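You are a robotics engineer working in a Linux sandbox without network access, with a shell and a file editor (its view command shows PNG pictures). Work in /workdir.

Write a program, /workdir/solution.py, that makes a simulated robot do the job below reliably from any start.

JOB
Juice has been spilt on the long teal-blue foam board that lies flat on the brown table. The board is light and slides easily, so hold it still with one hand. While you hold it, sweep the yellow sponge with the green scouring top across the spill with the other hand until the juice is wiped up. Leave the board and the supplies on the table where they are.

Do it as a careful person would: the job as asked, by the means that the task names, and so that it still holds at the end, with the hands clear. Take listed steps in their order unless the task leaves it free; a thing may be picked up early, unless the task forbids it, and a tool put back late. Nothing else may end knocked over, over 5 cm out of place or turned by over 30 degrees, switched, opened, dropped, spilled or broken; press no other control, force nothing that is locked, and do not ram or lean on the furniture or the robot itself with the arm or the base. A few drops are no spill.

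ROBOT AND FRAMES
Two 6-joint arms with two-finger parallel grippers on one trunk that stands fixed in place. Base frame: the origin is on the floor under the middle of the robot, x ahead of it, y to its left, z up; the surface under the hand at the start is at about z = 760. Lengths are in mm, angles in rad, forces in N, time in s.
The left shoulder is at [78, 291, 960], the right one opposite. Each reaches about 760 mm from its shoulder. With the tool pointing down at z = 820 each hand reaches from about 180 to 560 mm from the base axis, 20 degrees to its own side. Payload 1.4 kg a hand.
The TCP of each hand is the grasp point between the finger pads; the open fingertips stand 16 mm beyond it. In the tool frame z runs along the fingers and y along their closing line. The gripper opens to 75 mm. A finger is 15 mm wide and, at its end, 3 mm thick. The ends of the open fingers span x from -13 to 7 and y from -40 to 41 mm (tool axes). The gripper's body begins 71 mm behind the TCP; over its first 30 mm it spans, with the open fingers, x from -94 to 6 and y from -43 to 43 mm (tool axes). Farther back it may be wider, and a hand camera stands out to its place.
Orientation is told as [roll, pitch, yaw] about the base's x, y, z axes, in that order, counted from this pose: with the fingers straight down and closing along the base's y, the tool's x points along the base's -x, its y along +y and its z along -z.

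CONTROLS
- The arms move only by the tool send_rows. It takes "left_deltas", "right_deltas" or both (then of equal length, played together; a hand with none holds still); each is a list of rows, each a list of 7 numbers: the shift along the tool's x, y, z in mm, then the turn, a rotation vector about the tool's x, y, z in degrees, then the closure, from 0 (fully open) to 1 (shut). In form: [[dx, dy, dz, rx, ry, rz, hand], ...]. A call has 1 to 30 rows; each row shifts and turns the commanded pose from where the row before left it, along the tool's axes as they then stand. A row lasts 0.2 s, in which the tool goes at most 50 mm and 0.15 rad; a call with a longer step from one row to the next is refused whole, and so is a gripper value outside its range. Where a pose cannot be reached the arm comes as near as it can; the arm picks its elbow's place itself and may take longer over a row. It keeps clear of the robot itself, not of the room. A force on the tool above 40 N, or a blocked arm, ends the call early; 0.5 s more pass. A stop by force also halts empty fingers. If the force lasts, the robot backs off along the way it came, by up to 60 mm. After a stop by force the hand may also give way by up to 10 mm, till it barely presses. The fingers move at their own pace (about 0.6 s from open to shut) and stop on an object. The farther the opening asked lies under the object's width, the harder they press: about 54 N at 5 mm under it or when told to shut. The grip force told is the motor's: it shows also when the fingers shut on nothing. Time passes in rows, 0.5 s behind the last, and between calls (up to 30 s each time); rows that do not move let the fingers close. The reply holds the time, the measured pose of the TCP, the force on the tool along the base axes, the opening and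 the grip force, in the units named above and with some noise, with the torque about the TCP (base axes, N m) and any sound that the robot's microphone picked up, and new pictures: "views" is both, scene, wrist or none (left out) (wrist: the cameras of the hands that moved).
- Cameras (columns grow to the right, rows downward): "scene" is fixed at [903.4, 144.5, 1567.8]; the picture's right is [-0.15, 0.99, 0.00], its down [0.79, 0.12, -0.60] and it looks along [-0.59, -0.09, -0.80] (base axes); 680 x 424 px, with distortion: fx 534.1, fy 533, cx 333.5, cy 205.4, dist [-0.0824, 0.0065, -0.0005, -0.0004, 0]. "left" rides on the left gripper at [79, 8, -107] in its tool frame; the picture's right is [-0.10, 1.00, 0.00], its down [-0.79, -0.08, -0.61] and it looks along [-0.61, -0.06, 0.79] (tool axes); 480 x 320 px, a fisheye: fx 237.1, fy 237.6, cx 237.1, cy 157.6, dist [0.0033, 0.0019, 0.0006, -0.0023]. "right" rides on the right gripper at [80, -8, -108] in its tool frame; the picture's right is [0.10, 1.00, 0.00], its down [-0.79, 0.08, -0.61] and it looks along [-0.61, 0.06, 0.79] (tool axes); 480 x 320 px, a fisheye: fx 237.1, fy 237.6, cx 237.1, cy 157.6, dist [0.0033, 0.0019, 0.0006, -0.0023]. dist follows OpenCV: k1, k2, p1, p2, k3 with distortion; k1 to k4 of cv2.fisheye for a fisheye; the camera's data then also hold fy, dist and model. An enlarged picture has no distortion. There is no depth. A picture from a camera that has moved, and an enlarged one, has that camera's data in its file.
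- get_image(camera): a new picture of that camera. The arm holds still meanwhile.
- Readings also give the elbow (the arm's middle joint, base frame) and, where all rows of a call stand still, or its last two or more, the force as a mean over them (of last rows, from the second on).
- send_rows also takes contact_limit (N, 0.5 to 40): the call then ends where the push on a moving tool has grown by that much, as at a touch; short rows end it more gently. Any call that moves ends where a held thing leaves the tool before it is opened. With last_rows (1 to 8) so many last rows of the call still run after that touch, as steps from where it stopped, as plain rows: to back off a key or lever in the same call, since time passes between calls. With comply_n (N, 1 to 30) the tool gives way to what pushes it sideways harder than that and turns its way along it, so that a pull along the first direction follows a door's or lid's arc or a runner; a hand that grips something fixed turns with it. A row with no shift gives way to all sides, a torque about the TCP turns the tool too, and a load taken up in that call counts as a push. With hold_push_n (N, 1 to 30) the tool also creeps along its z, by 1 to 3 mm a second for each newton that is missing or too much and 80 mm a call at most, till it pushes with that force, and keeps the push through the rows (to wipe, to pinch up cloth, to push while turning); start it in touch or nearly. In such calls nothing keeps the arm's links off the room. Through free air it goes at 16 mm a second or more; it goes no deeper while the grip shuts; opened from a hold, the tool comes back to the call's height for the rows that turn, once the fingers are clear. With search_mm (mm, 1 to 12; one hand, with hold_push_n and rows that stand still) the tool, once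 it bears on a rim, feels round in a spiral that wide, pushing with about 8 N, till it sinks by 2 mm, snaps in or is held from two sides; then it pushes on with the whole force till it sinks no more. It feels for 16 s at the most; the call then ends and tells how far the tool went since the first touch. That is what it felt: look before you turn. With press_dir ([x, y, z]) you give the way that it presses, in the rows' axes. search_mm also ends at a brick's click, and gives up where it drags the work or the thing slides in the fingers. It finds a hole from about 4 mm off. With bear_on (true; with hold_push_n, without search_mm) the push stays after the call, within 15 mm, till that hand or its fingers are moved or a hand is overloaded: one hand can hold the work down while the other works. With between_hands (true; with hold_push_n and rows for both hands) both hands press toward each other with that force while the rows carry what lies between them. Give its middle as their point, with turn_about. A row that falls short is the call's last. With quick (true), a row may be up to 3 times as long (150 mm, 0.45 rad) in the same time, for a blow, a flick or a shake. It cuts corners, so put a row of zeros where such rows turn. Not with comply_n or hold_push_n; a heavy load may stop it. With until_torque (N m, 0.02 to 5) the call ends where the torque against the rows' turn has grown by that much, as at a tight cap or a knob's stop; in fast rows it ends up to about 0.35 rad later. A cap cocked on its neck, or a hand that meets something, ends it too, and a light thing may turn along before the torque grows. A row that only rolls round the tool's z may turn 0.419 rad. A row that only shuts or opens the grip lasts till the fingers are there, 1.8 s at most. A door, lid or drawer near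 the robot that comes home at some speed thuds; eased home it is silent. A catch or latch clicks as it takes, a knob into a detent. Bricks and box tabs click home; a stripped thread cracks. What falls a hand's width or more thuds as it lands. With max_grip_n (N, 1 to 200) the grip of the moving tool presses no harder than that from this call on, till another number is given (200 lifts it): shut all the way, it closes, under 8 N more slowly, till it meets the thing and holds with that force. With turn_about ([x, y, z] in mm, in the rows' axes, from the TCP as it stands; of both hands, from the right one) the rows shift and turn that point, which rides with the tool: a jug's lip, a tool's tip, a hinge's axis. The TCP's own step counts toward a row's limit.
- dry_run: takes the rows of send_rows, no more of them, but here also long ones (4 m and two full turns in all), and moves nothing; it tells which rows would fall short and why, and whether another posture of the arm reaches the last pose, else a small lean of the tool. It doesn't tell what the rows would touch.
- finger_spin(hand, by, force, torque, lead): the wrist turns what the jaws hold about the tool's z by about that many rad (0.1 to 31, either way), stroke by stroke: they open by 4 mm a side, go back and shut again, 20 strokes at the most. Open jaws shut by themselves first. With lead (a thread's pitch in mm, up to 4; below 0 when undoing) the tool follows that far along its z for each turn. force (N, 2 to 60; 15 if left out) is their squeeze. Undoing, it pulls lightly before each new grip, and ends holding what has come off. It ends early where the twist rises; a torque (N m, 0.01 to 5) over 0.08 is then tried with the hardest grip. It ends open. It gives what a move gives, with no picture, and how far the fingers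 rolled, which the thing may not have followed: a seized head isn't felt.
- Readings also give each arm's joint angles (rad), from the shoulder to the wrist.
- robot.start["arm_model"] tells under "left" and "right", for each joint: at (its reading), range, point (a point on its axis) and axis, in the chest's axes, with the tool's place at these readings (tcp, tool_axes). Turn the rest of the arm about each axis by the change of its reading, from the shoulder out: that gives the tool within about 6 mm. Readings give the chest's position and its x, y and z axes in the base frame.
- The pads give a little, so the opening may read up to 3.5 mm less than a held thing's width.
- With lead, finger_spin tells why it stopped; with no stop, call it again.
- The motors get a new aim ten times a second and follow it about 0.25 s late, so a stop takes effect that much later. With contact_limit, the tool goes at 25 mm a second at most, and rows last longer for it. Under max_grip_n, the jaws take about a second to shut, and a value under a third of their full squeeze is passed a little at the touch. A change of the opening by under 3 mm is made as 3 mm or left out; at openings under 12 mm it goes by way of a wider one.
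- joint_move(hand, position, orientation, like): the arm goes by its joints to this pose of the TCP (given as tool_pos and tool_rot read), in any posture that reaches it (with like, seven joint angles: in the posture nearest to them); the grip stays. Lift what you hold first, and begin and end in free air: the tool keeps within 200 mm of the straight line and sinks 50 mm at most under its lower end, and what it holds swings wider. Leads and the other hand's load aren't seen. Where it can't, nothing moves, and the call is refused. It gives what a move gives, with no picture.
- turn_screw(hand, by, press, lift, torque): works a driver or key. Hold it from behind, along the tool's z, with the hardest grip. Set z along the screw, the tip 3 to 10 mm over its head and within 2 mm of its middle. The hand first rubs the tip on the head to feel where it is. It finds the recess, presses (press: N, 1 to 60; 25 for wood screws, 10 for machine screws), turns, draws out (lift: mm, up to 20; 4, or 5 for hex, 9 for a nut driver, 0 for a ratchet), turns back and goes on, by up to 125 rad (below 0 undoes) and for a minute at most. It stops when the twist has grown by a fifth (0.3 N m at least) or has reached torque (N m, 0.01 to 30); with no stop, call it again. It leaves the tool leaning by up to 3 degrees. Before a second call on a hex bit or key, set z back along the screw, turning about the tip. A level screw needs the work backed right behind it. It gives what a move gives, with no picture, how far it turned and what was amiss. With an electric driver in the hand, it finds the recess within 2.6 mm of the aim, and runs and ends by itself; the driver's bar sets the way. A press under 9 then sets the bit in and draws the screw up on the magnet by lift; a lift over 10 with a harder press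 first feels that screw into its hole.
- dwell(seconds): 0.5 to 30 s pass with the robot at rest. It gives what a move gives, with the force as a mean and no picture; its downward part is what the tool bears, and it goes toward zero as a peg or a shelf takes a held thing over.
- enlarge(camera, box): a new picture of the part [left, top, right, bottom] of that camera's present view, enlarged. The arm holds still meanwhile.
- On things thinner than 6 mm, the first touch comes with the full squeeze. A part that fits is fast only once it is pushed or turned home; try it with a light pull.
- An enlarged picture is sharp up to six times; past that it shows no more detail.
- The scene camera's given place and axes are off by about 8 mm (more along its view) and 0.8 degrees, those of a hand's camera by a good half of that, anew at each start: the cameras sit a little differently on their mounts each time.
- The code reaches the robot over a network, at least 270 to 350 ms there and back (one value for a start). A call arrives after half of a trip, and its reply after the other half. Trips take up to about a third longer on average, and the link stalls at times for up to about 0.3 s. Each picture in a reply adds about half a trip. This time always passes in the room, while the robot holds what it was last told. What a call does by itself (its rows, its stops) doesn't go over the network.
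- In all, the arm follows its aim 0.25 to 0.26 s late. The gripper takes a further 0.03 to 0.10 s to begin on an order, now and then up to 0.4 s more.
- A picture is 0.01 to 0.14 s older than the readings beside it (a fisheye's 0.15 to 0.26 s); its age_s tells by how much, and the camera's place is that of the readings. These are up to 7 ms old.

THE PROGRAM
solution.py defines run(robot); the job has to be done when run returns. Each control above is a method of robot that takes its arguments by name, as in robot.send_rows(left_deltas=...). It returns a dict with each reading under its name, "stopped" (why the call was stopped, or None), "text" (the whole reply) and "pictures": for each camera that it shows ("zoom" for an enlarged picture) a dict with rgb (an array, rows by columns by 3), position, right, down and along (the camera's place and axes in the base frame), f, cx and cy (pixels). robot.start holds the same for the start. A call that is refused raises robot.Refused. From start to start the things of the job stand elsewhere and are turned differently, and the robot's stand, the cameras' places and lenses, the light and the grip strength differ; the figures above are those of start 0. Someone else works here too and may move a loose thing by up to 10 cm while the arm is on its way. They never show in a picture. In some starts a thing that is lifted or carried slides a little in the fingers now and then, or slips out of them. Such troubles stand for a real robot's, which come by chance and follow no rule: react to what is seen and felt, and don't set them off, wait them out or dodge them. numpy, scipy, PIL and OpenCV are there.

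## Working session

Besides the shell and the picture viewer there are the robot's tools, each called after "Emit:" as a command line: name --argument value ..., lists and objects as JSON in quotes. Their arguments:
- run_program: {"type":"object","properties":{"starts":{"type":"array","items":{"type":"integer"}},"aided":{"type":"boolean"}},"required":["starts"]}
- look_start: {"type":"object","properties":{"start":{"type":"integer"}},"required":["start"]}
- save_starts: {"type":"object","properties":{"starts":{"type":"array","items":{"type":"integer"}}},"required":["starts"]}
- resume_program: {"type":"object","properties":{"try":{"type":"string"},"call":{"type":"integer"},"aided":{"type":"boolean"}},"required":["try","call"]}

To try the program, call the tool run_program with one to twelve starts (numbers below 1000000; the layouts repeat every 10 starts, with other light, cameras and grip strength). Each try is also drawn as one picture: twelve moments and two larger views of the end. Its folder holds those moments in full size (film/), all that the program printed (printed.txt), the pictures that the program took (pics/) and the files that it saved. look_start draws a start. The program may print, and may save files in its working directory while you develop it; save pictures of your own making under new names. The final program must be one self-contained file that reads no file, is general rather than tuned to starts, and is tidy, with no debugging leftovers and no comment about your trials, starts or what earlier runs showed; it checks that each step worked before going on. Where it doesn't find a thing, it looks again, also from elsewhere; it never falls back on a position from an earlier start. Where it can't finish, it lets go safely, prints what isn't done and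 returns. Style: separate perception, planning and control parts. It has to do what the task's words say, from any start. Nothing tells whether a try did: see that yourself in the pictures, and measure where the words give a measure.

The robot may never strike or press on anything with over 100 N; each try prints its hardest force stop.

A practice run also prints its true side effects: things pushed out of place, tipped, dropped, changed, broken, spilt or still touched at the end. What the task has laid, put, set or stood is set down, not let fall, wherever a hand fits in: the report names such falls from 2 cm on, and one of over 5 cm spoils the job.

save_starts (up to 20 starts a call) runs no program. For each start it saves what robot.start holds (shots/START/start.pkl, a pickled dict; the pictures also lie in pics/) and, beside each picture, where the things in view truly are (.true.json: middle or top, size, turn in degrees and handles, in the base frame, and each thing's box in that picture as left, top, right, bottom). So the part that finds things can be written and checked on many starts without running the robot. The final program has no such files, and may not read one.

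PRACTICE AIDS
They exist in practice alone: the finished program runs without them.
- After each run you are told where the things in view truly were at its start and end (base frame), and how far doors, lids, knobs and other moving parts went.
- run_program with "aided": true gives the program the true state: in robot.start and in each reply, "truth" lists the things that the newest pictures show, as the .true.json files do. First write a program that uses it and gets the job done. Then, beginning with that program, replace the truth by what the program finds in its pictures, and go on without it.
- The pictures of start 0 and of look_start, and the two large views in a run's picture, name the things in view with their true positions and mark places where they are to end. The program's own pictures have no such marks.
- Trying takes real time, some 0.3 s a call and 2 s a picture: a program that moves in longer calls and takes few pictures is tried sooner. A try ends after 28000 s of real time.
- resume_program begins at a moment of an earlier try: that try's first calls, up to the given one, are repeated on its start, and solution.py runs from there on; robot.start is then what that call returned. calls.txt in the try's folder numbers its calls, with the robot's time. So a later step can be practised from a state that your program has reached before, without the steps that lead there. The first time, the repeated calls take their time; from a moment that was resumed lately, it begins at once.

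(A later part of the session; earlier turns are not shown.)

```bash
cd /workdir; sed -n 1,520p my/main.py
```

```text
"""Wipe a juice spill off a foam board: one hand holds the board down, the other works the sponge.

Lengths are in mm. A pose is [x, y, z, heading, tilt, roll], its angles in degrees: the
heading turns the hand about the vertical, the tilt points the fingers forward along the
heading, and the roll leans the hand sideways about the heading.
"""

from dataclasses import dataclass, replace
from itertools import product

import cv2
import numpy as np
from scipy.optimize import least_squares
from scipy.sparse import coo_matrix
from scipy.sparse.csgraph import dijkstra
from scipy.spatial import cKDTree
from scipy.spatial.transform import Rotation

TABLE_Z = 760.0
BOARD_Z = TABLE_Z + 5.0
BOARD_SIZE = np.array([600.0, 220.0])
SPONGE_SIZE = np.array([93.0, 63.0])
SPONGE_HEIGHT = 34.0
SPONGE_CORNER = 8.0     # radius
SCOURER_THICKNESS = 6.0
FINGERTIPS = np.array([[x, y, 16.0] for x in (-13.0, 7.0) for y in (-39.0, 39.0)])
OPEN_TIPS = np.array([[5.0, -38.0, 14.5], [5.0, 38.0, 14.5]])  # the corners that a hand's camera sees
FINGERS_DOWN = np.diag([-1.0, 1.0, -1.0])
OPEN, SHUT = 0.0, 1.0


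class Mishap(Exception):
    """A step did not work; it may be tried again."""


class GiveUp(Exception):
    """The job cannot be finished."""


# ----------------------------------------------------------------------------- geometry

def direction(heading):
    return np.array([np.cos(np.radians(heading)), np.sin(np.radians(heading))])


def heading_of(vector):
    return np.degrees(np.arctan2(vector[1], vector[0]))


def half_turn(angle):
    """The same line's direction, between -90 and 90 degrees."""
    return (angle + 90.0) % 180.0 - 90.0


def turn_matrix(rotation_vector):
    return Rotation.from_rotvec(rotation_vector).as_matrix()


def tool_axes(poses):
    """The tool's x, y and z axes, as columns, for one pose or many."""
    angles = np.asarray(poses, float)[..., [3, 5, 4]] * [1, 1, -1]
    return Rotation.from_euler("ZXY", angles, degrees=True).as_matrix() @ FINGERS_DOWN


def make_pose(place, z, heading, tilt, roll=0.0):
    return np.array([place[0], place[1], z, heading, tilt, roll], float)


def raised(pose, by):
    return pose + [0, 0, by, 0, 0, 0]


def tip_drop(pose):
    """How far the lowest fingertip lies under the TCP."""
    return -(FINGERTIPS @ tool_axes(pose)[2]).min()


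def drawn_back(pose, z):
    """The pose drawn back along the fingers till no fingertip is under this height."""
    fingers = tool_axes(pose)[:, 2]
    return np.r_[pose[:3] + max(0.0, z + tip_drop(pose) - pose[2]) * fingers / fingers[2], pose[3:]]


def interpolate(start, end, step, turn=6.0):
    """Evenly spaced poses after start, up to and including end."""
    change = end - start
    count = int(np.ceil(max(1.0, np.linalg.norm(change[:3]) / step, np.linalg.norm(change[3:]) / turn)))
    return start + np.outer(np.arange(1, count + 1) / count, change)


@dataclass
class Patch:
    """A level rectangle; its heading runs along the first of its two sizes."""
    centre: np.ndarray
    heading: float
    size: np.ndarray

    @classmethod
    def around(cls, points):
        centre, size, angle = cv2.minAreaRect(np.asarray(points, np.float32))
        if size[0] < size[1]:
            size, angle = size[::-1], angle + 90.0
        return cls(np.array(centre), half_turn(angle), np.array(size))

    @property
    def axes(self):
        return np.array([direction(self.heading), direction(self.heading + 90.0)])

    def to_local(self, points):
        return (points - self.centre) @ self.axes.T

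    def to_world(self, local):
        return self.centre + np.asarray(local) @ self.axes

    def outside(self, points):
        """How far points lie outside the rectangle; negative inside."""
        return (np.abs(self.to_local(points)) - self.size / 2).max(axis=-1)

    def facing(self, heading):
        """The same rectangle, its heading given as the one of the two that is nearer to this one."""
        return replace(self, heading=heading + half_turn(self.heading - heading))

    def matches(self, other, distance, angle):
        return (np.linalg.norm(self.centre - other.centre) < distance
                and abs(half_turn(self.heading - other.heading)) < angle)


@dataclass
class Sponge(Patch):
    """The sponge's green top, at the height that it was seen at."""
    top: float = TABLE_Z + SPONGE_HEIGHT

    @property
    def bottom(self):
        return self.top - SPONGE_HEIGHT


class Kinematics:
    """Forward and inverse kinematics of one arm, for many postures at once."""

    ELBOW, WRIST_PITCH, WRIST_YAW = 2, 3, 4

    def __init__(self, model, chest):
        self.moving = [i for i, axis in enumerate(model["axis"]) if any(axis)]
        self.rest = np.array(model["at"])[self.moving]
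        self.limits = np.array(model["range"])[self.moving].T
        self.points = np.array(model["point"])[self.moving] + chest
        self.spindles = np.array(model["axis"])[self.moving]
        self.spindles /= np.linalg.norm(self.spindles, axis=1, keepdims=True)
        self.tcp = np.array(model["tcp"]) + chest
        self.axes = Rotation.from_matrix(np.transpose(model["tool_axes"])).as_matrix()

    def forward(self, joints):
        """The TCP, the tool's axes, and each joint's place and axis."""
        joints = np.atleast_2d(joints)
        turn = np.tile(np.eye(3), (len(joints), 1, 1))
        shift = np.zeros((len(joints), 3))
        points, spindles = [], []
        for point, spindle, angle in zip(self.points, self.spindles, (joints - self.rest).T):
            points.append(turn @ point + shift)
            spindles.append(turn @ spindle)
            turn = turn @ turn_matrix(np.outer(angle, spindle))
            shift = points[-1] - turn @ point
        return turn @ self.tcp + shift, turn @ self.axes, np.stack(points, 1), np.stack(spindles, 1)

    def inverse(self, poses):
        """Joint angles nearest to the poses, and whether each pose is reached with room to spare."""
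        poses = np.atleast_2d(poses)
        goal_axes = tool_axes(poses)
        joints = np.tile([0.4, 0.6, 1.5, 0.6, 1.57, 0.0], (len(poses), 1))
        lever = 200.0
        unsolved = np.ones(len(poses), bool)
        for _ in range(25):
            tcp, axes, points, spindles = self.forward(joints[unsolved])
            twist = Rotation.from_matrix(goal_axes[unsolved] @ axes.transpose(0, 2, 1)).as_rotvec()
            error = np.hstack([poses[unsolved, :3] - tcp, lever * twist])
            jacobian = np.concatenate([np.cross(spindles, tcp[:, None] - points), lever * spindles], axis=2)
            normal = jacobian @ jacobian.transpose(0, 2, 1) + 50.0 * np.eye(6)
            step = np.linalg.solve(normal, jacobian @ error[..., None])[..., 0]
            step /= np.maximum(1.0, np.abs(step).max(axis=1, keepdims=True) / 0.4)
            joints[unsolved] = np.clip(joints[unsolved] + step, *self.limits)
            unsolved[unsolved.copy()] = np.abs(error).max(axis=1) > 0.3
            if not unsolved.any():
                break
        room = np.minimum(joints - self.limits[0], self.limits[1] - joints)
        return joints, ~unsolved & (room.min(axis=1) > 0.1) & (room[:, self.ELBOW] > 0.5)


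# --------------------------------------------------------------------------- perception

class Calibration:
    """How a camera, and the arm that carries it, differ from their readings."""

    def __init__(self, kinematics=None):
        self.kinematics = kinematics
        degree = np.radians(1.0)
        if kinematics is None:
            self.spread = np.r_[[6.0] * 3, [0.6 * degree] * 3]
        else:
            self.spread = np.r_[[3.0] * 3, [0.4 * degree] * 3, np.array([0.8, 0.8, 1.2, 1.5, 1.5, 2.2]) * degree]
        self.values = np.zeros(len(self.spread))  # camera shift, camera turn, joint offsets
        self.fingertips = None                    # a view that showed them, and their mean column in it

    @property
    def joint_offsets(self):
        return self.values[6:]


class View:
    """A picture with the model of the camera that took it."""

    def __init__(self, picture, calibration, joints=None):
        self.colours = cv2.GaussianBlur(picture["rgb"].astype(np.float32), (0, 0), 0.8) + 1.0
        self.calibration, self.joints = calibration, joints
        self.origin = np.array(picture["position"], float)
        self.axes = np.column_stack([picture["right"], picture["down"], picture["along"]])
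        self.focal = np.array([picture["f"], picture.get("fy", picture["f"])])
        self.middle = np.array([picture["cx"], picture["cy"]])
        self.fisheye = picture.get("model") == "fisheye"
        dist = list(picture.get("dist", [0.0, 0.0]))
        self.lens = (dist if self.fisheye else dist[:2])[::-1] + [1.0]
        if joints is not None:
            self.tcp, self.tool = (part[0] for part in calibration.kinematics.forward(joints)[:2])

    def camera(self):
        """The camera's calibrated place and axes."""
        values = self.calibration.values
        origin, axes = self.origin + self.axes @ values[:3], self.axes @ turn_matrix(values[3:6])
        if self.joints is None:
            return origin, axes
        tcp, tool, _, _ = self.calibration.kinematics.forward(self.joints + values[6:])
        turn = tool[0] @ self.tool.T
        return tcp[0] + turn @ (origin - self.tcp), turn @ axes

    def open_fingertips(self):
        """The pixels at which the ends of the two open fingers should show."""
        values = self.calibration.values
        tips = (self.tcp + OPEN_TIPS @ self.tool.T - self.origin) @ self.axes
        return self.pixels_of((tips - values[:3]) @ turn_matrix(values[3:6]))

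    def rays(self, pixels):
        """Unit sight lines through the pixels, in the camera's axes."""
        flat = (np.asarray(pixels, float) - self.middle) / self.focal
        seen = np.linalg.norm(flat, axis=1) + 1e-9
        ideal = seen
        for _ in range(6):
            ideal = seen / np.polyval(self.lens, ideal ** 2)
        angle = ideal if self.fisheye else np.arctan(ideal)
        return np.column_stack([flat * (np.sin(angle) / seen)[:, None], np.cos(angle)])

    def cast(self, rays, z):
        """Where the sight lines meet a level plane, and how many mm a pixel spans there."""
        origin, axes = self.camera()
        lines = rays @ axes.T
        steepness = np.maximum(-lines[:, 2], 0.02)
        reach = (origin[2] - z) / steepness
        return origin[:2] + lines[:, :2] * reach[:, None], reach / (self.focal[0] * np.sqrt(steepness))

    def pixels_of(self, local):
        """The pixels of points given in the camera's axes."""
        radius = np.linalg.norm(local[..., :2], axis=-1) + 1e-9
        angle = np.minimum(np.arctan2(radius, local[..., 2]), 1.3)
        ideal = angle if self.fisheye else np.minimum(np.tan(angle), 1.5)
        scale = ideal * np.polyval(self.lens, ideal ** 2) / radius
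        return local[..., :2] * scale[..., None] * self.focal + self.middle

    def plan_view(self, grid, z):
        """The colours seen at a grid of places on a level plane; black where out of sight."""
        origin, axes = self.camera()
        points = np.concatenate([grid, np.full(grid.shape[:-1] + (1,), z)], axis=-1)
        pixels = self.pixels_of((points - origin) @ axes).astype(np.float32)
        return cv2.remap(self.colours, pixels, None, cv2.INTER_LINEAR, borderValue=(1, 1, 1))


def channels(colours):
    return np.moveaxis(colours, -1, 0)


def is_teal(colours):
    red, green, blue = channels(colours)
    return (red < 0.55 * blue) & (green > 0.65 * blue) & (green < 1.1 * blue) & (blue > 70)


def is_green(colours):
    red, green, blue = channels(colours)
    return (green > 1.12 * red) & (green > 1.12 * blue) & (green > np.maximum(red, blue) + 4)


def is_yellow(colours):
    red, green, blue = channels(colours)
    return (green > 0.72 * red) & (red > 0.7 * green) & (blue < 0.65 * green) & (green > 20)


def is_juice(colours, board_colours):
    """Redder and less blue than the bare board round it; shade only darkens and glare only brightens."""
    red, green, blue = channels(colours)
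    bare_red, bare_green, bare_blue = channels(board_colours)
    return ((red > bare_red + 0.16 * bare_blue) & (blue < 0.9 * bare_blue) & (green > 0.66 * bare_green)
            & (blue > 0.58 * green))


def is_table(colours):
    red, green, blue = channels(colours)
    return ((red > 1.15 * green) & (red < 2.0 * green) & (red > 30)
            & (green > 0.95 * blue) & (green < 1.65 * blue))


def opened(mask, size):
    disc = cv2.getStructuringElement(cv2.MORPH_ELLIPSE, (size, size))
    return cv2.morphologyEx(mask.astype(np.uint8), cv2.MORPH_OPEN, disc) > 0


def grown(mask, size):
    return cv2.dilate(mask.astype(np.uint8), cv2.getStructuringElement(cv2.MORPH_ELLIPSE, (size, size))) > 0


def blobs(mask, least):
    """The mask's connected parts with at least so many pixels, the largest first."""
    count, labels, stats, _ = cv2.connectedComponentsWithStats(mask.astype(np.uint8), connectivity=4)
    areas = stats[:, cv2.CC_STAT_AREA]
    return [labels == i for i in sorted(range(1, count), key=lambda i: -areas[i]) if areas[i] >= least]


def outline(mask):
    contours, _ = cv2.findContours(mask.astype(np.uint8), cv2.RETR_EXTERNAL, cv2.CHAIN_APPROX_NONE)
    return max(contours, key=len)[:, 0]


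def damped(misses, tolerance):
    """Residuals for a fit in which misses far beyond the tolerance count for little."""
    return 0.5 * np.sign(misses) * np.sqrt(np.log1p((misses / tolerance) ** 2))


def surface_z(board, place):
    return BOARD_Z if board.outside(place) < 0 else TABLE_Z


def within_reach(places):
    return (places[..., 0] > 130) & (places[..., 0] < 800) & (np.abs(places[..., 1]) < 680)


def board_edges(view):
    """Sight lines to the outline of the board, or None where it is not in the picture."""
    red, green, blue = channels(view.colours)
    tealness = (green + blue) / 2 - red
    for blob in blobs(opened(is_teal(view.colours), 3), 2500):
        places, _ = view.cast(view.rays(outline(blob)), BOARD_Z)
        if within_reach(places).mean() < 0.8:
            continue
        level = tealness / np.median(tealness[blob])
        pixels = outline(blobs(grown(blob, 5) & (level > 0.5), 1)[0])
        pixels = pixels[((pixels > 3) & (pixels < np.array(level.shape[::-1]) - 4)).all(axis=1)]
        at = pixels[:, 1], pixels[:, 0]
        slope = np.column_stack([g[at] for g in np.gradient(level)[::-1]])
        sharpness = (slope ** 2).sum(axis=1) + 1e-9
        exact = pixels + np.clip(slope * ((0.5 - level[at]) / sharpness)[:, None], -1.5, 1.5)
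        exact = exact[sharpness > 0.1 ** 2]
        if len(exact) > 100:
            return view.rays(exact[::max(1, len(exact) // 120)])
    return None


def fingertip_column(view):
    """The column midway between the open fingertips; None unless both stand out against the board."""
    expected = view.open_fingertips()
    columns = []
    for left, top in (expected - 22).astype(int):
        window = view.colours[top:top + 45, left:left + 45]
        teal = is_teal(window)
        if teal[:6].mean() < 0.95:
            return None
        fingers = blobs(window[..., 2] < 0.55 * np.median(window[teal][:, 2]), 40)
        if not fingers or not fingers[0][-1].any():
            return None
        down, across = np.nonzero(fingers[0])
        columns.append(left + across[down <= down.min() + 2].mean())
    return np.mean(columns) if np.ptp(columns - expected[:, 0]) < 10 else None


def find_board(views):
    """Fit the board's rectangle to its edges in all views, and with it the cameras' calibrations."""
    edges = [(view, rays) for view in views if (rays := board_edges(view)) is not None]
    if not edges:
        return None
    cameras = list({id(view.calibration): view.calibration for view, _ in edges}.values())
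    earlier = [camera.values for camera in cameras]
    bounds = np.cumsum([5] + [len(camera.spread) for camera in cameras])
    for view, _ in edges:
        if view.joints is not None and (column := fingertip_column(view)) is not None:
            view.calibration.fingertips = view, column
    tips = [camera.fingertips for camera in cameras if camera.fingertips]

    def apply(x):
        for camera, part in zip(cameras, np.split(x, bounds)[1:]):
            camera.values = part * camera.spread
        return Patch(x[:2] * 10, x[2], x[3:5] * 10)

    def edge_misses(board):
        cast = [view.cast(rays, BOARD_Z) for view, rays in edges]
        return np.concatenate([board.outside(places) / pixel for places, pixel in cast])

    def cost(x, tolerance):
        board = apply(x)
        return np.r_[damped(edge_misses(board), tolerance), x[5:], (board.size - BOARD_SIZE) / 2.0,
                     [(view.open_fingertips()[:, 0].mean() - column) / 0.4 for view, column in tips]]

    guess = Patch.around(np.vstack([view.cast(rays, BOARD_Z)[0] for view, rays in edges]))
    x = np.concatenate([guess.centre / 10, [guess.heading], guess.size / 10]
                       + [camera.values / camera.spread for camera in cameras])
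    for tolerance in (12.0, 4.0, 1.2):
        x = least_squares(cost, x, args=(tolerance,), max_nfev=12, ftol=1e-3).x
    board = apply(x)
    if np.mean(np.abs(edge_misses(board)) < 2.0) < 0.55 or board.size.min() < 100:
        for camera, values in zip(cameras, earlier):
            camera.values = values
        return None
    board.heading %= 180.0
    return board


def board_grid(board, cell=2.0, rim=8.0):
    along, across = (np.arange(rim - half, half - rim, cell) for half in board.size / 2)
    return board.to_world(np.stack(np.meshgrid(along, across), axis=-1))


def find_spill(views, board):
    """The rectangle, square to the board, that holds all juice seen on it; None if there is none."""
    grid = board_grid(board)
    wet = np.zeros(grid.shape[:2], bool)
    for view in views:
        colours = view.plan_view(grid, BOARD_Z)
        teal = is_teal(colours)
        weights = np.dstack([teal] * 3).astype(np.float32)
        bare = cv2.blur(colours * weights, (61, 61)) / (cv2.blur(weights, (61, 61)) + 1e-6)
        for blob in blobs(opened(is_juice(colours, bare), 2), 6):
            if teal[grown(blob, 13) & ~grown(blob, 5)].mean() > (0.4 if blob.sum() > 100 else 0.8):
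                wet |= grown(blob, 3)
    if not wet.any():
        return None
    local = board.to_local(grid[wet])
    low, high = local.min(axis=0), local.max(axis=0)
    return Patch(board.to_world((low + high) / 2), board.heading, high - low)


def fit_scourer(view, rays, guess):
    """The green layer whose silhouette suits these sight lines best, its slant, and the share of lines it suits."""
    origin, axes = view.camera()

    def misses(x):
        turn = Rotation.from_euler("ZYX", x[3:], degrees=True).as_matrix()
        eye, lines = (origin - x[:3]) @ turn, rays @ axes.T @ turn
        steepness = np.maximum(-lines[:, 2], 0.02)
        reach = (eye[2] + np.linspace(0.0, SCOURER_THICKNESS, 4)[:, None]) / steepness
        beyond = np.abs(eye[:2] + lines[:, :2] * reach[..., None]) - SPONGE_SIZE / 2 + SPONGE_CORNER
        outside = np.linalg.norm(np.maximum(beyond, 0), axis=-1) + np.minimum(beyond.max(axis=-1), 0) - SPONGE_CORNER
        return (outside * view.focal[0] * np.sqrt(steepness) / reach).min(axis=0) + 0.5

    def cost(x, tolerance):
        return np.r_[damped(misses(x), tolerance), (x[2] - guess.top) / 4.0, x[4:] / 2.0]

    x = np.r_[guess.centre, guess.top, guess.heading, 0.0, 0.0]
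    for tolerance in (6.0, 1.5):
        x = least_squares(cost, x, args=(tolerance,), max_nfev=25).x
    return Sponge(x[:2], half_turn(x[3]), SPONGE_SIZE, x[2]), np.hypot(*x[4:]), np.mean(np.abs(misses(x)) < 3.0)


def find_sponge(view, board, expected=None):
    """The green top, next to yellow, that is most like the sponge's, and whether it shows whole and lies flat."""
    yellow = opened(is_yellow(view.colours), 2)
    found = []
    for blob in blobs(opened(is_green(view.colours), 3), 60):
        pixels = outline(blob)
        rays = view.rays(pixels[::max(1, len(pixels) // 100)])
        places, _ = view.cast(rays, TABLE_Z + SPONGE_HEIGHT)
        rough = Patch.around(places)
        if not (grown(blob, 11) & yellow).any() or not within_reach(rough.centre):
            continue
        guesses = [Sponge(rough.centre, rough.heading, SPONGE_SIZE, surface_z(board, rough.centre) + SPONGE_HEIGHT)]
        if expected is not None and expected.outside(rough.centre) < 30:
            guesses.append(replace(expected, top=guesses[0].top))
        for guess in guesses:
            sponge, slant, share = fit_scourer(view, rays, guess)
            filled = cv2.contourArea(view.cast(rays, sponge.top)[0].astype(np.float32)) / SPONGE_SIZE.prod()
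            if 0.15 < filled < 1.8:
                whole = share > 0.8 and filled > 0.85 and slant < 10 and abs(sponge.top - guess.top) < 15
                found.append((whole + share * min(filled, 1.0), sponge, whole))
    return max(found, key=lambda item: item[0])[1:] if found else (None, False)


class Ground:
    """A map of the distance from each place on the table to the nearest thing that stands on it."""

    CELL = 4.0
    CORNER = np.array([60.0, -700.0])
    TRUNK = Patch(np.zeros(2), 0.0, np.array([330.0, 320.0]))

    def __init__(self, view, earlier_views, board, hold):
        steps = np.meshgrid(np.arange(210), np.arange(350), indexing="ij")
        grid = self.CORNER + self.CELL * np.stack(steps, axis=-1)
        near_edge = board.centre[0] - board.size[1] / 2
        free = (board.outside(grid) < 12) | (grid[..., 0] < near_edge + 20) | self.bare_table(view, grid)
        for earlier in earlier_views:
            free |= ~grown(~self.bare_table(earlier, grid), 7)
        taken = (self.TRUNK.outside(grid) < 0) | (np.linalg.norm(grid - hold[:2], axis=-1) < 75)
        for blob in blobs(opened(~free, 5), 150):
            taken |= blob
        self.distance = self.CELL * (cv2.distanceTransform((~taken).astype(np.uint8), cv2.DIST_L2, 5)
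                                     - cv2.distanceTransform(taken.astype(np.uint8), cv2.DIST_L2, 5))

    @staticmethod
    def bare_table(view, grid):
        """Where the view shows the table, or just the sponge on it."""
        colours = view.plan_view(grid, TABLE_Z)
        green = opened(is_green(colours), 3)
        bare = opened(is_table(colours), 3) | grown(green, 3) | (is_yellow(colours) & grown(green, 21))
        return ~opened(~bare, 3)

    def room_at(self, places):
        cells = np.round((places[..., :2] - self.CORNER) / self.CELL).astype(int)
        cells = np.clip(cells, 0, np.array(self.distance.shape) - 1)
```

```bash
cd /workdir; sed -n 520,1090p my/main.py
```

```text
        cells = np.clip(cells, 0, np.array(self.distance.shape) - 1)
        return self.distance[cells[..., 0], cells[..., 1]]


# ----------------------------------------------------------------------------- planning

GRIP_DEPTH = 22.0      # of the fingertips under the sponge's top
HOVER = 38.0           # of the fingertips over the sponge's top, before and after the grip
CARRY_LIFT = 20.0      # low, so that a sponge that slips out has no fall to speak of
PRESS_DEPTH = 22.0     # the soft arm turns this into a push of a few newtons
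STROKE_COUNT = 6
OVERRUN = 50.0         # of a stroke past the spill; the dragging hand trails by about half of it

# Balls that enclose the open hand and its camera: x, y, z in the tool's axes, and radius.
HAND_BALLS = np.array(
    [[x, side * y, z, radius] for side in (-1, 1) for x, y, z, radius in
     [(-3, 39, 8, 9), (-8, 44, -20, 13), (-8, 53, -58, 16), (-45, 54, -72, 16), (-78, 54, -72, 16), (88, 8, -118, 20)]]
    + [[-44, 0, -95, 50], [-44, 0, -130, 42]], float)


@dataclass
class Grip:
    """How the hand stands to the sponge: from which end it comes, its tilt and roll, and how far behind the middle."""
    flip: float
    tilt: float
    roll: float
    behind: float

    def pose(self, sponge, height=-np.inf):
        """The grip itself, or the pose on the way into it with the lower fingertip this high over the sponge's top."""
        heading = (sponge.heading + self.flip + 180.0) % 360.0 - 180.0
        pose = make_pose(sponge.centre - self.behind * direction(heading), sponge.top, heading, self.tilt)
        pose += [0, 0, tip_drop(pose) - GRIP_DEPTH, 0, 0, self.roll]
        return drawn_back(pose, sponge.top + height)


@dataclass
class Plan:
    """One trip of the sponge: how it is taken, the hand's heading while it wipes, how it is left."""
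    take: Grip
    wipe_heading: float
    leave: Grip


def clearances(kinematics, ground, poses):
    """For each pose, the room between the arm and the things on the table; -inf if out of reach."""
    joints, reached = kinematics.inverse(poses)
    tcp, axes, points, _ = kinematics.forward(joints)
    balls = tcp[:, None] + HAND_BALLS[:, :3] @ axes.transpose(0, 2, 1)
    wrist = points[:, [kinematics.WRIST_PITCH, kinematics.WRIST_YAW]]
    room = np.minimum((ground.room_at(balls) - HAND_BALLS[:, 3]).min(axis=1), ground.room_at(wrist).min(axis=1) - 45)
    behind_tips = HAND_BALLS[:, 2] < -30
    high_enough = (balls[..., 2] - HAND_BALLS[:, 3])[:, behind_tips].min(axis=1) > BOARD_Z + 18
    return np.where(reached & high_enough, room, -np.inf)


def cramp(room, ample):
    """A cost that grows steeply as the room shrinks below what is ample."""
    return np.maximum(0.0, ample - room) ** 2


def route(kinematics, ground, start, goal):
    """Poses that lead round the things on the table: a search over places and the share of the turn made."""
    pitch, margin = 25.0, 6
    change = goal - start
    target = np.r_[np.round(change[:2] / pitch), max(3, np.linalg.norm(change[2:] * [0.4, 1, 1, 1]) // 12)]
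    across = [np.arange(min(0, steps) - margin, max(0, steps) + margin + 1) for steps in target[:2]]
    nodes = np.stack(np.meshgrid(*across, np.arange(target[2] + 1)), axis=-1).reshape(-1, 3)
    poses = start + np.outer(nodes[:, 2] / target[2], change - np.r_[pitch * target[:2], np.zeros(4)])
    poses[:, :2] += pitch * nodes[:, :2]
    room = np.minimum(clearances(kinematics, ground, poses), ground.room_at(poses) - SPONGE_SIZE[0] / 2 - 8)
    risk = 1.0 + np.minimum(cramp(room, 45.0) / 100, 1000.0)
    a, b = cKDTree(nodes).query_pairs(1.8, output_type="ndarray").T
    costs = np.linalg.norm((poses[a] - poses[b]) * [1, 1, 1, 2, 2, 2], axis=1) * (risk[a] + risk[b]) + 1.0
    first, last = (np.flatnonzero((nodes == node).all(axis=1))[0] for node in (0, target))
    _, onward = dijkstra(coo_matrix((costs, (a, b)), shape=(len(nodes),) * 2), False, last, True)
    way = [first]
    while way[-1] != last:
        way.append(onward[way[-1]])
    way = poses[way]
    return [*(way[:-2] + 2 * way[1:-1] + way[2:]) / 4, goal]


def best_grip(kinematics, ground, sponge, grip):
    """This grip with the roll that gives it most room, and its merit."""
    grips = [replace(grip, roll=roll) for roll in (0, -5, 5, -9, 9)]
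    poses = np.array([[grip.pose(sponge), grip.pose(sponge, HOVER)] for grip in grips])
    heading = poses[0, 0, 3]
    if abs(heading) > 150:
        return grip, -np.inf
    room = clearances(kinematics, ground, poses.reshape(-1, 6)).reshape(-1, 2).min(axis=1)
    merit = -cramp(room, 28.0) / 30 - 0.1 * poses[:, 0, 5] ** 2 - 0.02 * abs(heading)
    return grips[merit.argmax()], merit.max()


def stroke_places(spill, board, side):
    """Where the sponge's middle goes: from beside the spill to and fro along the board, lane by lane."""
    lanes = max(2, int(np.ceil(spill.size[1] / 35)))
    offsets = np.resize(((np.arange(lanes) + 0.5) / lanes - 0.5) * spill.size[1], max(STROKE_COUNT // 2, lanes))
    reach = side * (spill.size[0] / 2 + OVERRUN)
    local = np.array([[end, offset] for offset in offsets for end in (reach, -reach, reach)])
    inner = board.size / 2 - 35
    return board.to_world(np.clip(board.to_local(spill.centre) + local, -inner, inner))


def stroke_poses(places, z, heading, grip):
    """The aims for the strokes; pressed down, the soft wrist pitches up and the fingers creep forward."""
    return [make_pose(place - (grip.behind + 10) * direction(heading), z, heading, grip.tilt - 4) for place in places]


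def best_wipe_heading(kinematics, ground, places, grip):
    """The heading, as near to the arm's own as it can be, that reaches all strokes; and its merit."""
    along_arm = heading_of(places.mean(axis=0) - kinematics.points[0, :2])
    swings = np.array([0.0, -12.0, 12.0, -25.0, 25.0, -40.0, 40.0])
    poses = np.vstack([stroke_poses(places, BOARD_Z + 25, along_arm + swing, grip) for swing in swings])
    room = clearances(kinematics, ground, poses).reshape(len(swings), -1).min(axis=1)
    merit = -cramp(room, 28.0) / 30 - 0.1 * np.abs(swings)
    return along_arm + swings[merit.argmax()], merit.max()


def plan_trip(kinematics, ground, sponge, home, places):
    """The sponge keeps its place in the fingers, so one grip has to suit taking, wiping and leaving."""
    best, best_merit = None, -np.inf
    for flip, tilt, off_centre in product((0.0, 180.0), (0, 10, 18, 24, 30, 34, 38, 42), (0.0, 12.0)):
        grip = Grip(flip, tilt, 0.0, 0.25 * tilt + off_centre)
        take, take_merit = best_grip(kinematics, ground, sponge, grip)
        leave, leave_merit = (take, take_merit) if home is None else best_grip(kinematics, ground, home, grip)
        heading, wipe_merit = (0.0, 0.0) if places is None else best_wipe_heading(kinematics, ground, places, grip)
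        merit = min(take_merit, leave_merit) + wipe_merit - 0.15 * abs(tilt - 28) - 0.3 * off_centre
        if merit > best_merit:
            best, best_merit = Plan(take, heading, leave), merit
    return best


def hold_pose(board, spill, side):
    """Both fingertips on the board's middle line, clear of the strokes, on the holding hand's side."""
    along = board.to_local(spill.centre)[0] + side * (spill.size[0] / 2 + OVERRUN + 195)
    place = board.to_world([np.clip(along, 80 - board.size[0] / 2, board.size[0] / 2 - 80), 0.0])
    pose = make_pose(place, 0.0, 0.0, 0.0)
    return raised(pose, BOARD_Z + tip_drop(pose))


def board_look_pose(kinematics, place, behind, tilt):
    """A steep, close view of this place on the board, with the hand so far behind it."""
    heading = heading_of(place - kinematics.points[0, :2])
    return make_pose(place - behind * direction(heading), BOARD_Z + 140, heading, tilt)


def table_look_pose(kinematics, ground, place):
    """A view from above with this place clear of the fingers, as high and wide as the arm has room for."""
    along_arm = heading_of(place - kinematics.points[0, :2])
    poses, costs = [], []
    for height, tilt, swing in product((255, 205, 155), (25, 12, 0), (0, -20, 20)):
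        heading = along_arm + swing
        behind = (height + 50) * np.tan(np.radians(tilt + 19)) - 80 - 1.6 * tilt
        poses.append(make_pose(place - behind * direction(heading), TABLE_Z + height, heading, tilt))
        costs.append(0.1 * abs(heading) - 0.1 * height - 0.2 * tilt)
    return poses[np.argmin(cramp(clearances(kinematics, ground, np.array(poses)), 35.0) / 30 + costs)]


# ------------------------------------------------------------------------------ control

class Arm:
    """Turns poses into rows, allowing for the arm's calibration and its joints' friction."""

    FRICTION = np.array([0.004, 0.013, 0.009, 0.005, 0.004, 0.004])  # rad that each joint trails by

    def __init__(self, name, start):
        self.name = name
        self.side = 1.0 if name == "left" else -1.0
        self.kinematics = Kinematics(start["arm_model"][name], np.array(start["chest position"]))
        self.calibration = Calibration(self.kinematics)
        self.closure = OPEN
        self.lead = np.zeros(6)
        self.read(start)
        self.anchor()

    def read(self, reply):
        self.joints = np.array(reply[f"{self.name}_joint angles"])[self.kinematics.moving]
        self.gap = reply[f"{self.name}_finger_gap"]
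        self.pressing = bool(reply.get(f"{self.name}_still pressing with"))

    def measured(self):
        tcp, axes, _, _ = self.kinematics.forward(self.joints + self.calibration.joint_offsets)
        heading, roll, pitch = Rotation.from_matrix(axes[0] @ FINGERS_DOWN).as_euler("ZXY", degrees=True)
        return np.r_[tcp[0], heading, -pitch, roll]

    def anchor(self):
        """Reckon the next move from where the arm has really come to rest."""
        self.pose, self.aim = self.measured(), self.joints
        tcp, axes, _, _ = self.kinematics.forward(self.joints + self.lead)
        self.command = tcp[0], axes[0]

    def rows_through(self, poses, step=36.0):
        """Rows that take the tool through the poses, at most step mm in each."""
        path = []
        for pose in poses:
            path.extend(interpolate(self.pose, pose, step))
            self.pose = pose
        commands = []
        for aim in self.kinematics.inverse(np.array(path))[0] - self.calibration.joint_offsets:
            self.lead = np.clip(self.lead + 2 * (aim - self.aim), -self.FRICTION, self.FRICTION)
            self.aim = aim
            commands.append(aim + self.lead)
        rows = []
        for tcp, axes in zip(*self.kinematics.forward(commands)[:2]):
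            shift = self.command[1].T @ (tcp - self.command[0])
            turn = Rotation.from_matrix(self.command[1].T @ axes).as_rotvec(degrees=True)
            parts = int(np.ceil(max(1.0, np.linalg.norm(shift) / 48, np.linalg.norm(turn) / 8.4)))
            for _ in range(parts):
                rows.append([*(shift / parts).tolist(), *(turn / parts).tolist(), self.closure])
                shift = turn_matrix(np.radians(turn / parts)).T @ shift
            self.command = tcp, axes
        return rows

    def rows_at_ease(self):
        """Rows that bring the command back to where the tool is, so that nothing pulls at it."""
        self.pose, self.aim, self.lead = self.measured(), self.joints, np.zeros(6)
        return self.rows_through([self.pose])

    def rows_up_to(self, z):
        """Rows that lift the tool straight up to this height, if it is lower."""
        return self.rows_through([raised(self.pose, z - self.pose[2])], 15) if self.pose[2] < z else []

    def rows_still(self, count, closure=None):
        if closure is not None:
            self.closure = closure
        return [[0.0] * 6 + [self.closure] for _ in range(count)]


class Body:
    """Both arms and the cameras, behind the robot's calls."""

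    MAX_ROWS = 30

    def __init__(self, robot):
        self.robot = robot
        self.arms = {name: Arm(name, robot.start) for name in ("left", "right")}
        self.scene = Calibration()

    def views_in(self, reply):
        return {name: View(picture, self.arms[name].calibration, self.arms[name].joints)
                if name in self.arms else View(picture, self.scene)
                for name, picture in reply["pictures"].items()}

    def picture(self, camera):
        return self.views_in(self.robot.get_image(camera=camera))[camera]

    def send(self, **call):
        """One call; returns its views and what kept it from running to its end, if anything."""
        try:
            reply = self.robot.send_rows(**call)
        except self.robot.Refused as refusal:
            return {}, f"a move was refused: {refusal}"
        for arm in self.arms.values():
            arm.read(reply)
        return self.views_in(reply), reply["stopped"] or ("out of reach" in reply["text"] and "a move fell short")

    def play(self, moves, views=None, **options):
        """Play each arm's rows together and return the views taken at the end."""
        length = max(map(len, moves.values())) + (2 if views else 0)
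        moves = {arm: rows + arm.rows_still(length - len(rows)) for arm, rows in moves.items()}
        seen = {}
        for first in range(0, length, self.MAX_ROWS):
            call = {f"{arm.name}_deltas": rows[first:first + self.MAX_ROWS] for arm, rows in moves.items()}
            if views and first + self.MAX_ROWS >= length:
                call["views"] = views
            seen, trouble = self.send(**call, **options)
            if trouble:
                for arm in moves:
                    arm.anchor()
                raise Mishap(trouble)
        if any(np.linalg.norm((arm.measured() - arm.pose)[:3]) > 70 for arm in moves):
            raise Mishap("a hand did not get where it was sent")
        return seen

    def attempt(self, moves):
        """Play rows that get a hand clear; a stop is told but ends nothing else."""
        try:
            self.play(moves)
        except Mishap as mishap:
            print(f"While getting clear: {mishap}")


class Job:
    """The steps of the job, each checked before the next."""

    HOLD_FORCE = 15.0
    GRIP_FORCE = 14.0
    ATTEMPTS = 10
    # The way into the grip: the fingertips' height over the sponge's top, and how well they must be centred there.
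    STAGES = ((HOVER, 8.0), (6.0, 1.6), (-10.0, 3.5), (-np.inf, 6.0))

    def __init__(self, robot):
        self.body = Body(robot)
        self.wiper, self.holder = self.body.arms["right"], self.body.arms["left"]
        self.survey_views = list(self.body.views_in(robot.start).values())
        self.board_views = []                       # the views that the board's place comes from
        self.table_views = list(self.survey_views)  # all views that tell where the table is bare
        self.board = self.hold = self.ground = self.plan = None
        self.spill = None         # the juice that is still to be wiped
        self.spot = None          # where the juice was last seen
        self.sponge = None        # where the sponge was last seen or held
        self.home = None          # where the sponge was first taken from
        self.sponge_out = False
        self.grip_height = 0.0    # of the TCP over the held sponge's bottom

    def do(self):
        for _ in range(self.ATTEMPTS):
            try:
                if self.spot is None:
                    self.survey()
                if self.spill is not None:
                    self.hold_board()
                    self.take_sponge()
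                    self.wipe()
                if self.sponge_out:
                    self.take_sponge()
                    self.return_sponge()
                self.inspect()
                if self.spill is None:
                    return
            except Mishap as mishap:
                print(f"Trying again: {mishap}")
                self.recover()
        raise GiveUp("the sponge is not back in its place" if self.sponge_out and self.spill is None
                     else "the juice is not seen to be wiped up")

    def rows_to(self, goal):
        """Rows that take the wiping hand round the things on the table to the goal."""
        arm = self.wiper
        return arm.rows_through(route(arm.kinematics, self.ground, arm.pose, goal))

    # Looking

    def survey(self):
        """Find the board and the spill, and bring each hand over its part of the board."""
        self.lift_hands(BOARD_Z + 100)
        views = self.survey_views
        board = find_board(views)
        for place in ([290.0, 0.0], [340.0, 120.0], [340.0, -120.0]):
            if board is not None:
                break
            moves = {arm: arm.rows_through([make_pose(np.add(place, [0, arm.side * 150]), TABLE_Z + 290, 0, 0)])
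                     for arm in self.body.arms.values()}
            views = list(self.body.play(moves, views="both").values())
            board = find_board(views)
        if board is None:
            raise GiveUp("the board was not found, so nothing is wiped")
        self.board = board
        sightings = [find_sponge(view, board) for view in views]
        self.sponge = max(sightings, key=lambda item: (item[1], item[0] is not None))[0] or self.sponge
        spill = find_spill([view for view in views if view.joints is not None], board)
        if spill is not None and self.wiper.side * board.to_local(spill.centre)[0] < 0:
            self.wiper, self.holder = self.holder, self.wiper
        guesses = [Patch(board.to_world([self.wiper.side * along * board.size[0], 0]), board.heading, np.zeros(2))
                   for along in (0.1, 0.35, -0.15)]
        for guess in guesses if spill is None else [spill] + guesses:
            over = raised(hold_pose(self.board, guess, self.holder.side), 90)
            look = board_look_pose(self.wiper.kinematics, guess.centre, 128, 0.0)
            moves = {self.holder: self.holder.rows_through([over]),
                     self.wiper: self.wiper.rows_still(2) + self.wiper.rows_through([look])}
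            self.study_board(self.body.play(moves, views="both"))
            if self.spill is not None:
                return
        raise GiveUp("no juice was found on the board, so nothing is wiped")

    def study_board(self, views):
        """Take the board's place and the spill from new views."""
        board = find_board(list(views.values()))
        if board is None:
            raise Mishap("the board cannot be made out")
        self.board, self.board_views = board, list(views.values())
        self.spill = find_spill([views[self.wiper.name]], board)
        self.spot = self.spill or self.spot
        self.map_table(views[self.wiper.name])
        self.wiper.anchor()

    def map_table(self, view):
        self.ground = Ground(view, self.table_views, self.board, self.holder.pose)
        self.table_views.append(view)

    def check_board(self):
        """Make sure that the spill, and so the board, is still where it was seen; if not, survey anew."""
        view = self.body.picture(self.wiper.name)
        spill = find_spill([view], self.board)
        if spill is None or not spill.matches(self.spill, 15, 90):
            self.spot = self.spill = None
            self.survey_views = [view, self.body.picture("scene")]
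            raise Mishap("the board has been moved")
        self.spot = self.spill = spill

    def inspect(self):
        """Look at the wiped part of the board again."""
        pose = board_look_pose(self.wiper.kinematics, self.spot.centre, 60, 10.0)
        self.study_board(self.body.play({self.wiper: self.rows_to(pose)}, views="both"))

    def look_for_sponge(self):
        """Find the sponge from above, where it was last seen or else across the table, and map what stands round it."""
        arm = self.wiper
        places = [np.array([x, arm.side * y]) for x, y in ((520.0, 120.0), (480.0, 260.0), (400.0, 0.0), (560.0, -30.0))]
        if self.sponge is not None:
            places.insert(0, self.sponge.centre)
        for _ in range(7):
            if not places:
                break
            pose = table_look_pose(arm.kinematics, self.ground, places.pop(0))
            view = self.body.play({arm: self.rows_to(pose)}, views="wrist")[arm.name]
            if self.home is None:
                self.board = find_board(self.board_views + [view]) or self.board
            arm.anchor()
            self.map_table(view)
            sponge, whole = find_sponge(view, self.board)
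            if whole:
                self.sponge = sponge if self.sponge is None else sponge.facing(self.sponge.heading)
                return
            if sponge is not None:
                places.insert(0, sponge.centre)
        raise GiveUp("the sponge was not found lying flat")

    # Holding the board

    def board_is_held(self):
        """Whether the holding hand presses on the board, well inside its edges and clear of the strokes."""
        tips = self.holder.measured()
        along = self.holder.side * (self.board.to_local(tips[:2]) - self.board.to_local(self.spot.centre))[0]
        return (self.holder.pressing and abs(tips[2] - self.hold[2]) < 18
                and self.board.outside(tips[:2]) < -45 and along > self.spot.size[0] / 2 + OVERRUN + 140)

    def hold_board(self):
        """Press the board to the table with the open fingertips, and keep the push."""
        arm = self.holder
        for _ in range(4):
            if self.hold is not None and self.board_is_held():
                return
            self.hold = hold_pose(self.board, self.spot, arm.side)
            arm.anchor()
            self.body.play({arm: arm.rows_up_to(self.hold[2] + 40) + arm.rows_through([raised(self.hold, 25)], 20)
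                            + arm.rows_through([raised(self.hold, -4)], 6)})
            self.body.play({arm: arm.rows_still(8)}, hold_push_n=self.HOLD_FORCE, bear_on=True)
            if self.home is None:
                self.check_board()
        raise GiveUp("the board could not be held, so it is not wiped")

    # The sponge

    def sponge_is_held(self):
        return self.wiper.closure == SHUT and 10 < self.wiper.gap < SPONGE_SIZE[1] + 3

    def check_grip(self):
        if not self.sponge_is_held():
            raise Mishap("the sponge is not in the fingers")

    def take_sponge(self):
        """Find the sponge, plan its trip, and grip it by its long sides."""
        if self.sponge_is_held():
            return
        arm = self.wiper
        self.look_for_sponge()
        strokes = None if self.spill is None else stroke_places(self.spill, self.board, arm.side)
        plan = plan_trip(arm.kinematics, self.ground, self.sponge, self.home, strokes)
        if plan is None:
            raise GiveUp("the sponge lies where it cannot be gripped for the job")
        self.body.play({arm: self.rows_to(plan.take.pose(self.sponge, HOVER))})
        for height, tolerance in self.STAGES:
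            self.line_up(plan.take, height, tolerance)
        self.body.play({arm: arm.rows_at_ease() + arm.rows_still(3, SHUT)}, max_grip_n=self.GRIP_FORCE)
        self.check_grip()
        self.grip_height = arm.measured()[2] - self.sponge.bottom
        self.plan, self.home, self.sponge_out = plan, self.home or self.sponge, True

    def line_up(self, grip, height, tolerance):
        """Bring the open fingers to this height and centre them on the sponge by the hand's camera."""
        arm = self.wiper
        for _ in range(6):
            view = self.body.play({arm: arm.rows_through([grip.pose(self.sponge, height)], 10)}, views="wrist")[arm.name]
            seen, whole = find_sponge(view, self.board, self.sponge)
            before, pose = self.sponge, arm.measured()
            self.sponge = before if seen is None else seen.facing(before.heading)
            if not whole or not self.sponge.matches(before, 30 if height >= HOVER else 10, 12):
                raise Mishap("the sponge is no longer where it was seen")
            if height < 0 and pose[2] - arm.pose[2] > 7:
                raise Mishap("a finger came down on top of the sponge")
            arm.anchor()
            aside = (np.r_[self.sponge.centre, self.sponge.top] - pose[:3]) @ tool_axes(pose)[:, 1]
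            if abs(aside) < tolerance:
                return
        raise Mishap("the fingers could not be centred on the sponge")

    def carry(self, goal):
        """Take the sponge low over the table to just over the goal."""
        arm = self.wiper
        above = np.r_[goal[:2], goal[2] + CARRY_LIFT, goal[3:]]
        rows = arm.rows_at_ease()
        self.body.play({arm: rows + arm.rows_up_to(max(arm.pose[2] + CARRY_LIFT - 5, above[2])) + self.rows_to(above)})
        self.check_grip()

    def wipe(self):
        """Carry the sponge to the board and sweep it to and fro across the spill."""
        arm = self.wiper
        places = stroke_places(self.spill, self.board, arm.side)
        heading, grip = self.plan.wipe_heading, self.plan.take
        strokes = stroke_poses(places, BOARD_Z + self.grip_height - PRESS_DEPTH, heading, grip)
        self.carry(make_pose(strokes[0], TABLE_Z + self.grip_height, heading, grip.tilt))
        self.hold_board()
        self.body.play({arm: arm.rows_through(strokes[:1], 10) + arm.rows_through(strokes[1:], 14)})
        self.check_grip()
        if not self.holder.pressing:
            raise Mishap("the hold on the board was lost")
        self.spill = None

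    def return_sponge(self):
        """Set the sponge down where it lay, let go, and see that it is there."""
        arm = self.wiper
        down = self.plan.leave.pose(self.home)
        down[2] = self.home.bottom + self.grip_height
        self.carry(down)
        self.body.play({arm: arm.rows_through([raised(down, -6)], 7)})
        self.check_grip()
        view = self.body.play({arm: self.rows_out()}, views="wrist")[arm.name]
        seen, whole = find_sponge(view, self.board, self.home)
        self.sponge = self.home if seen is None else seen.facing(self.home.heading)
        if not (whole and self.sponge.matches(self.home, 25, 15)):
            raise Mishap("the sponge does not lie in its place")
        self.sponge_out = False

    # Getting clear

    def rows_out(self):
        """Rows that open the wiping hand where it is and draw it back till it is well over the sponge."""
        arm = self.wiper
        rows = arm.rows_at_ease() + arm.rows_still(5, OPEN)
        return rows + arm.rows_through([drawn_back(arm.pose, TABLE_Z + SPONGE_HEIGHT + HOVER)], 12)

    def recover(self):
        """Unless it still holds the sponge, open the wiping hand and draw it out."""
        arm = self.wiper
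        if self.sponge_is_held():
            return
        if arm.closure == SHUT and self.sponge_out:
            pose = arm.measured()
            self.sponge = Sponge(pose[:2], pose[3] - self.plan.take.flip, SPONGE_SIZE)
        self.body.attempt({arm: self.rows_out()})

    def clear_hands(self):
        """Set down what is still held, and lift both hands off the work."""
        arm = self.wiper
        if self.sponge_is_held():
            rows = arm.rows_at_ease()
            down = np.r_[arm.pose[:2], surface_z(self.board, arm.pose[:2]) + self.grip_height - 6, arm.pose[3:]]
            self.body.attempt({arm: rows + arm.rows_through([down], 7)})
            self.body.attempt({arm: self.rows_out()})
        self.lift_hands(BOARD_Z + 140)

    def lift_hands(self, z):
        for arm in self.body.arms.values():
            arm.anchor()
        self.body.attempt({arm: arm.rows_up_to(z) for arm in self.body.arms.values()})


def run(robot):
    job = Job(robot)
    try:
        job.do()
        print("The juice is wiped up and the sponge is back in its place.")
    except GiveUp as reason:
        print(f"Not done: {reason}.")
    finally:
        job.clear_hands()
```

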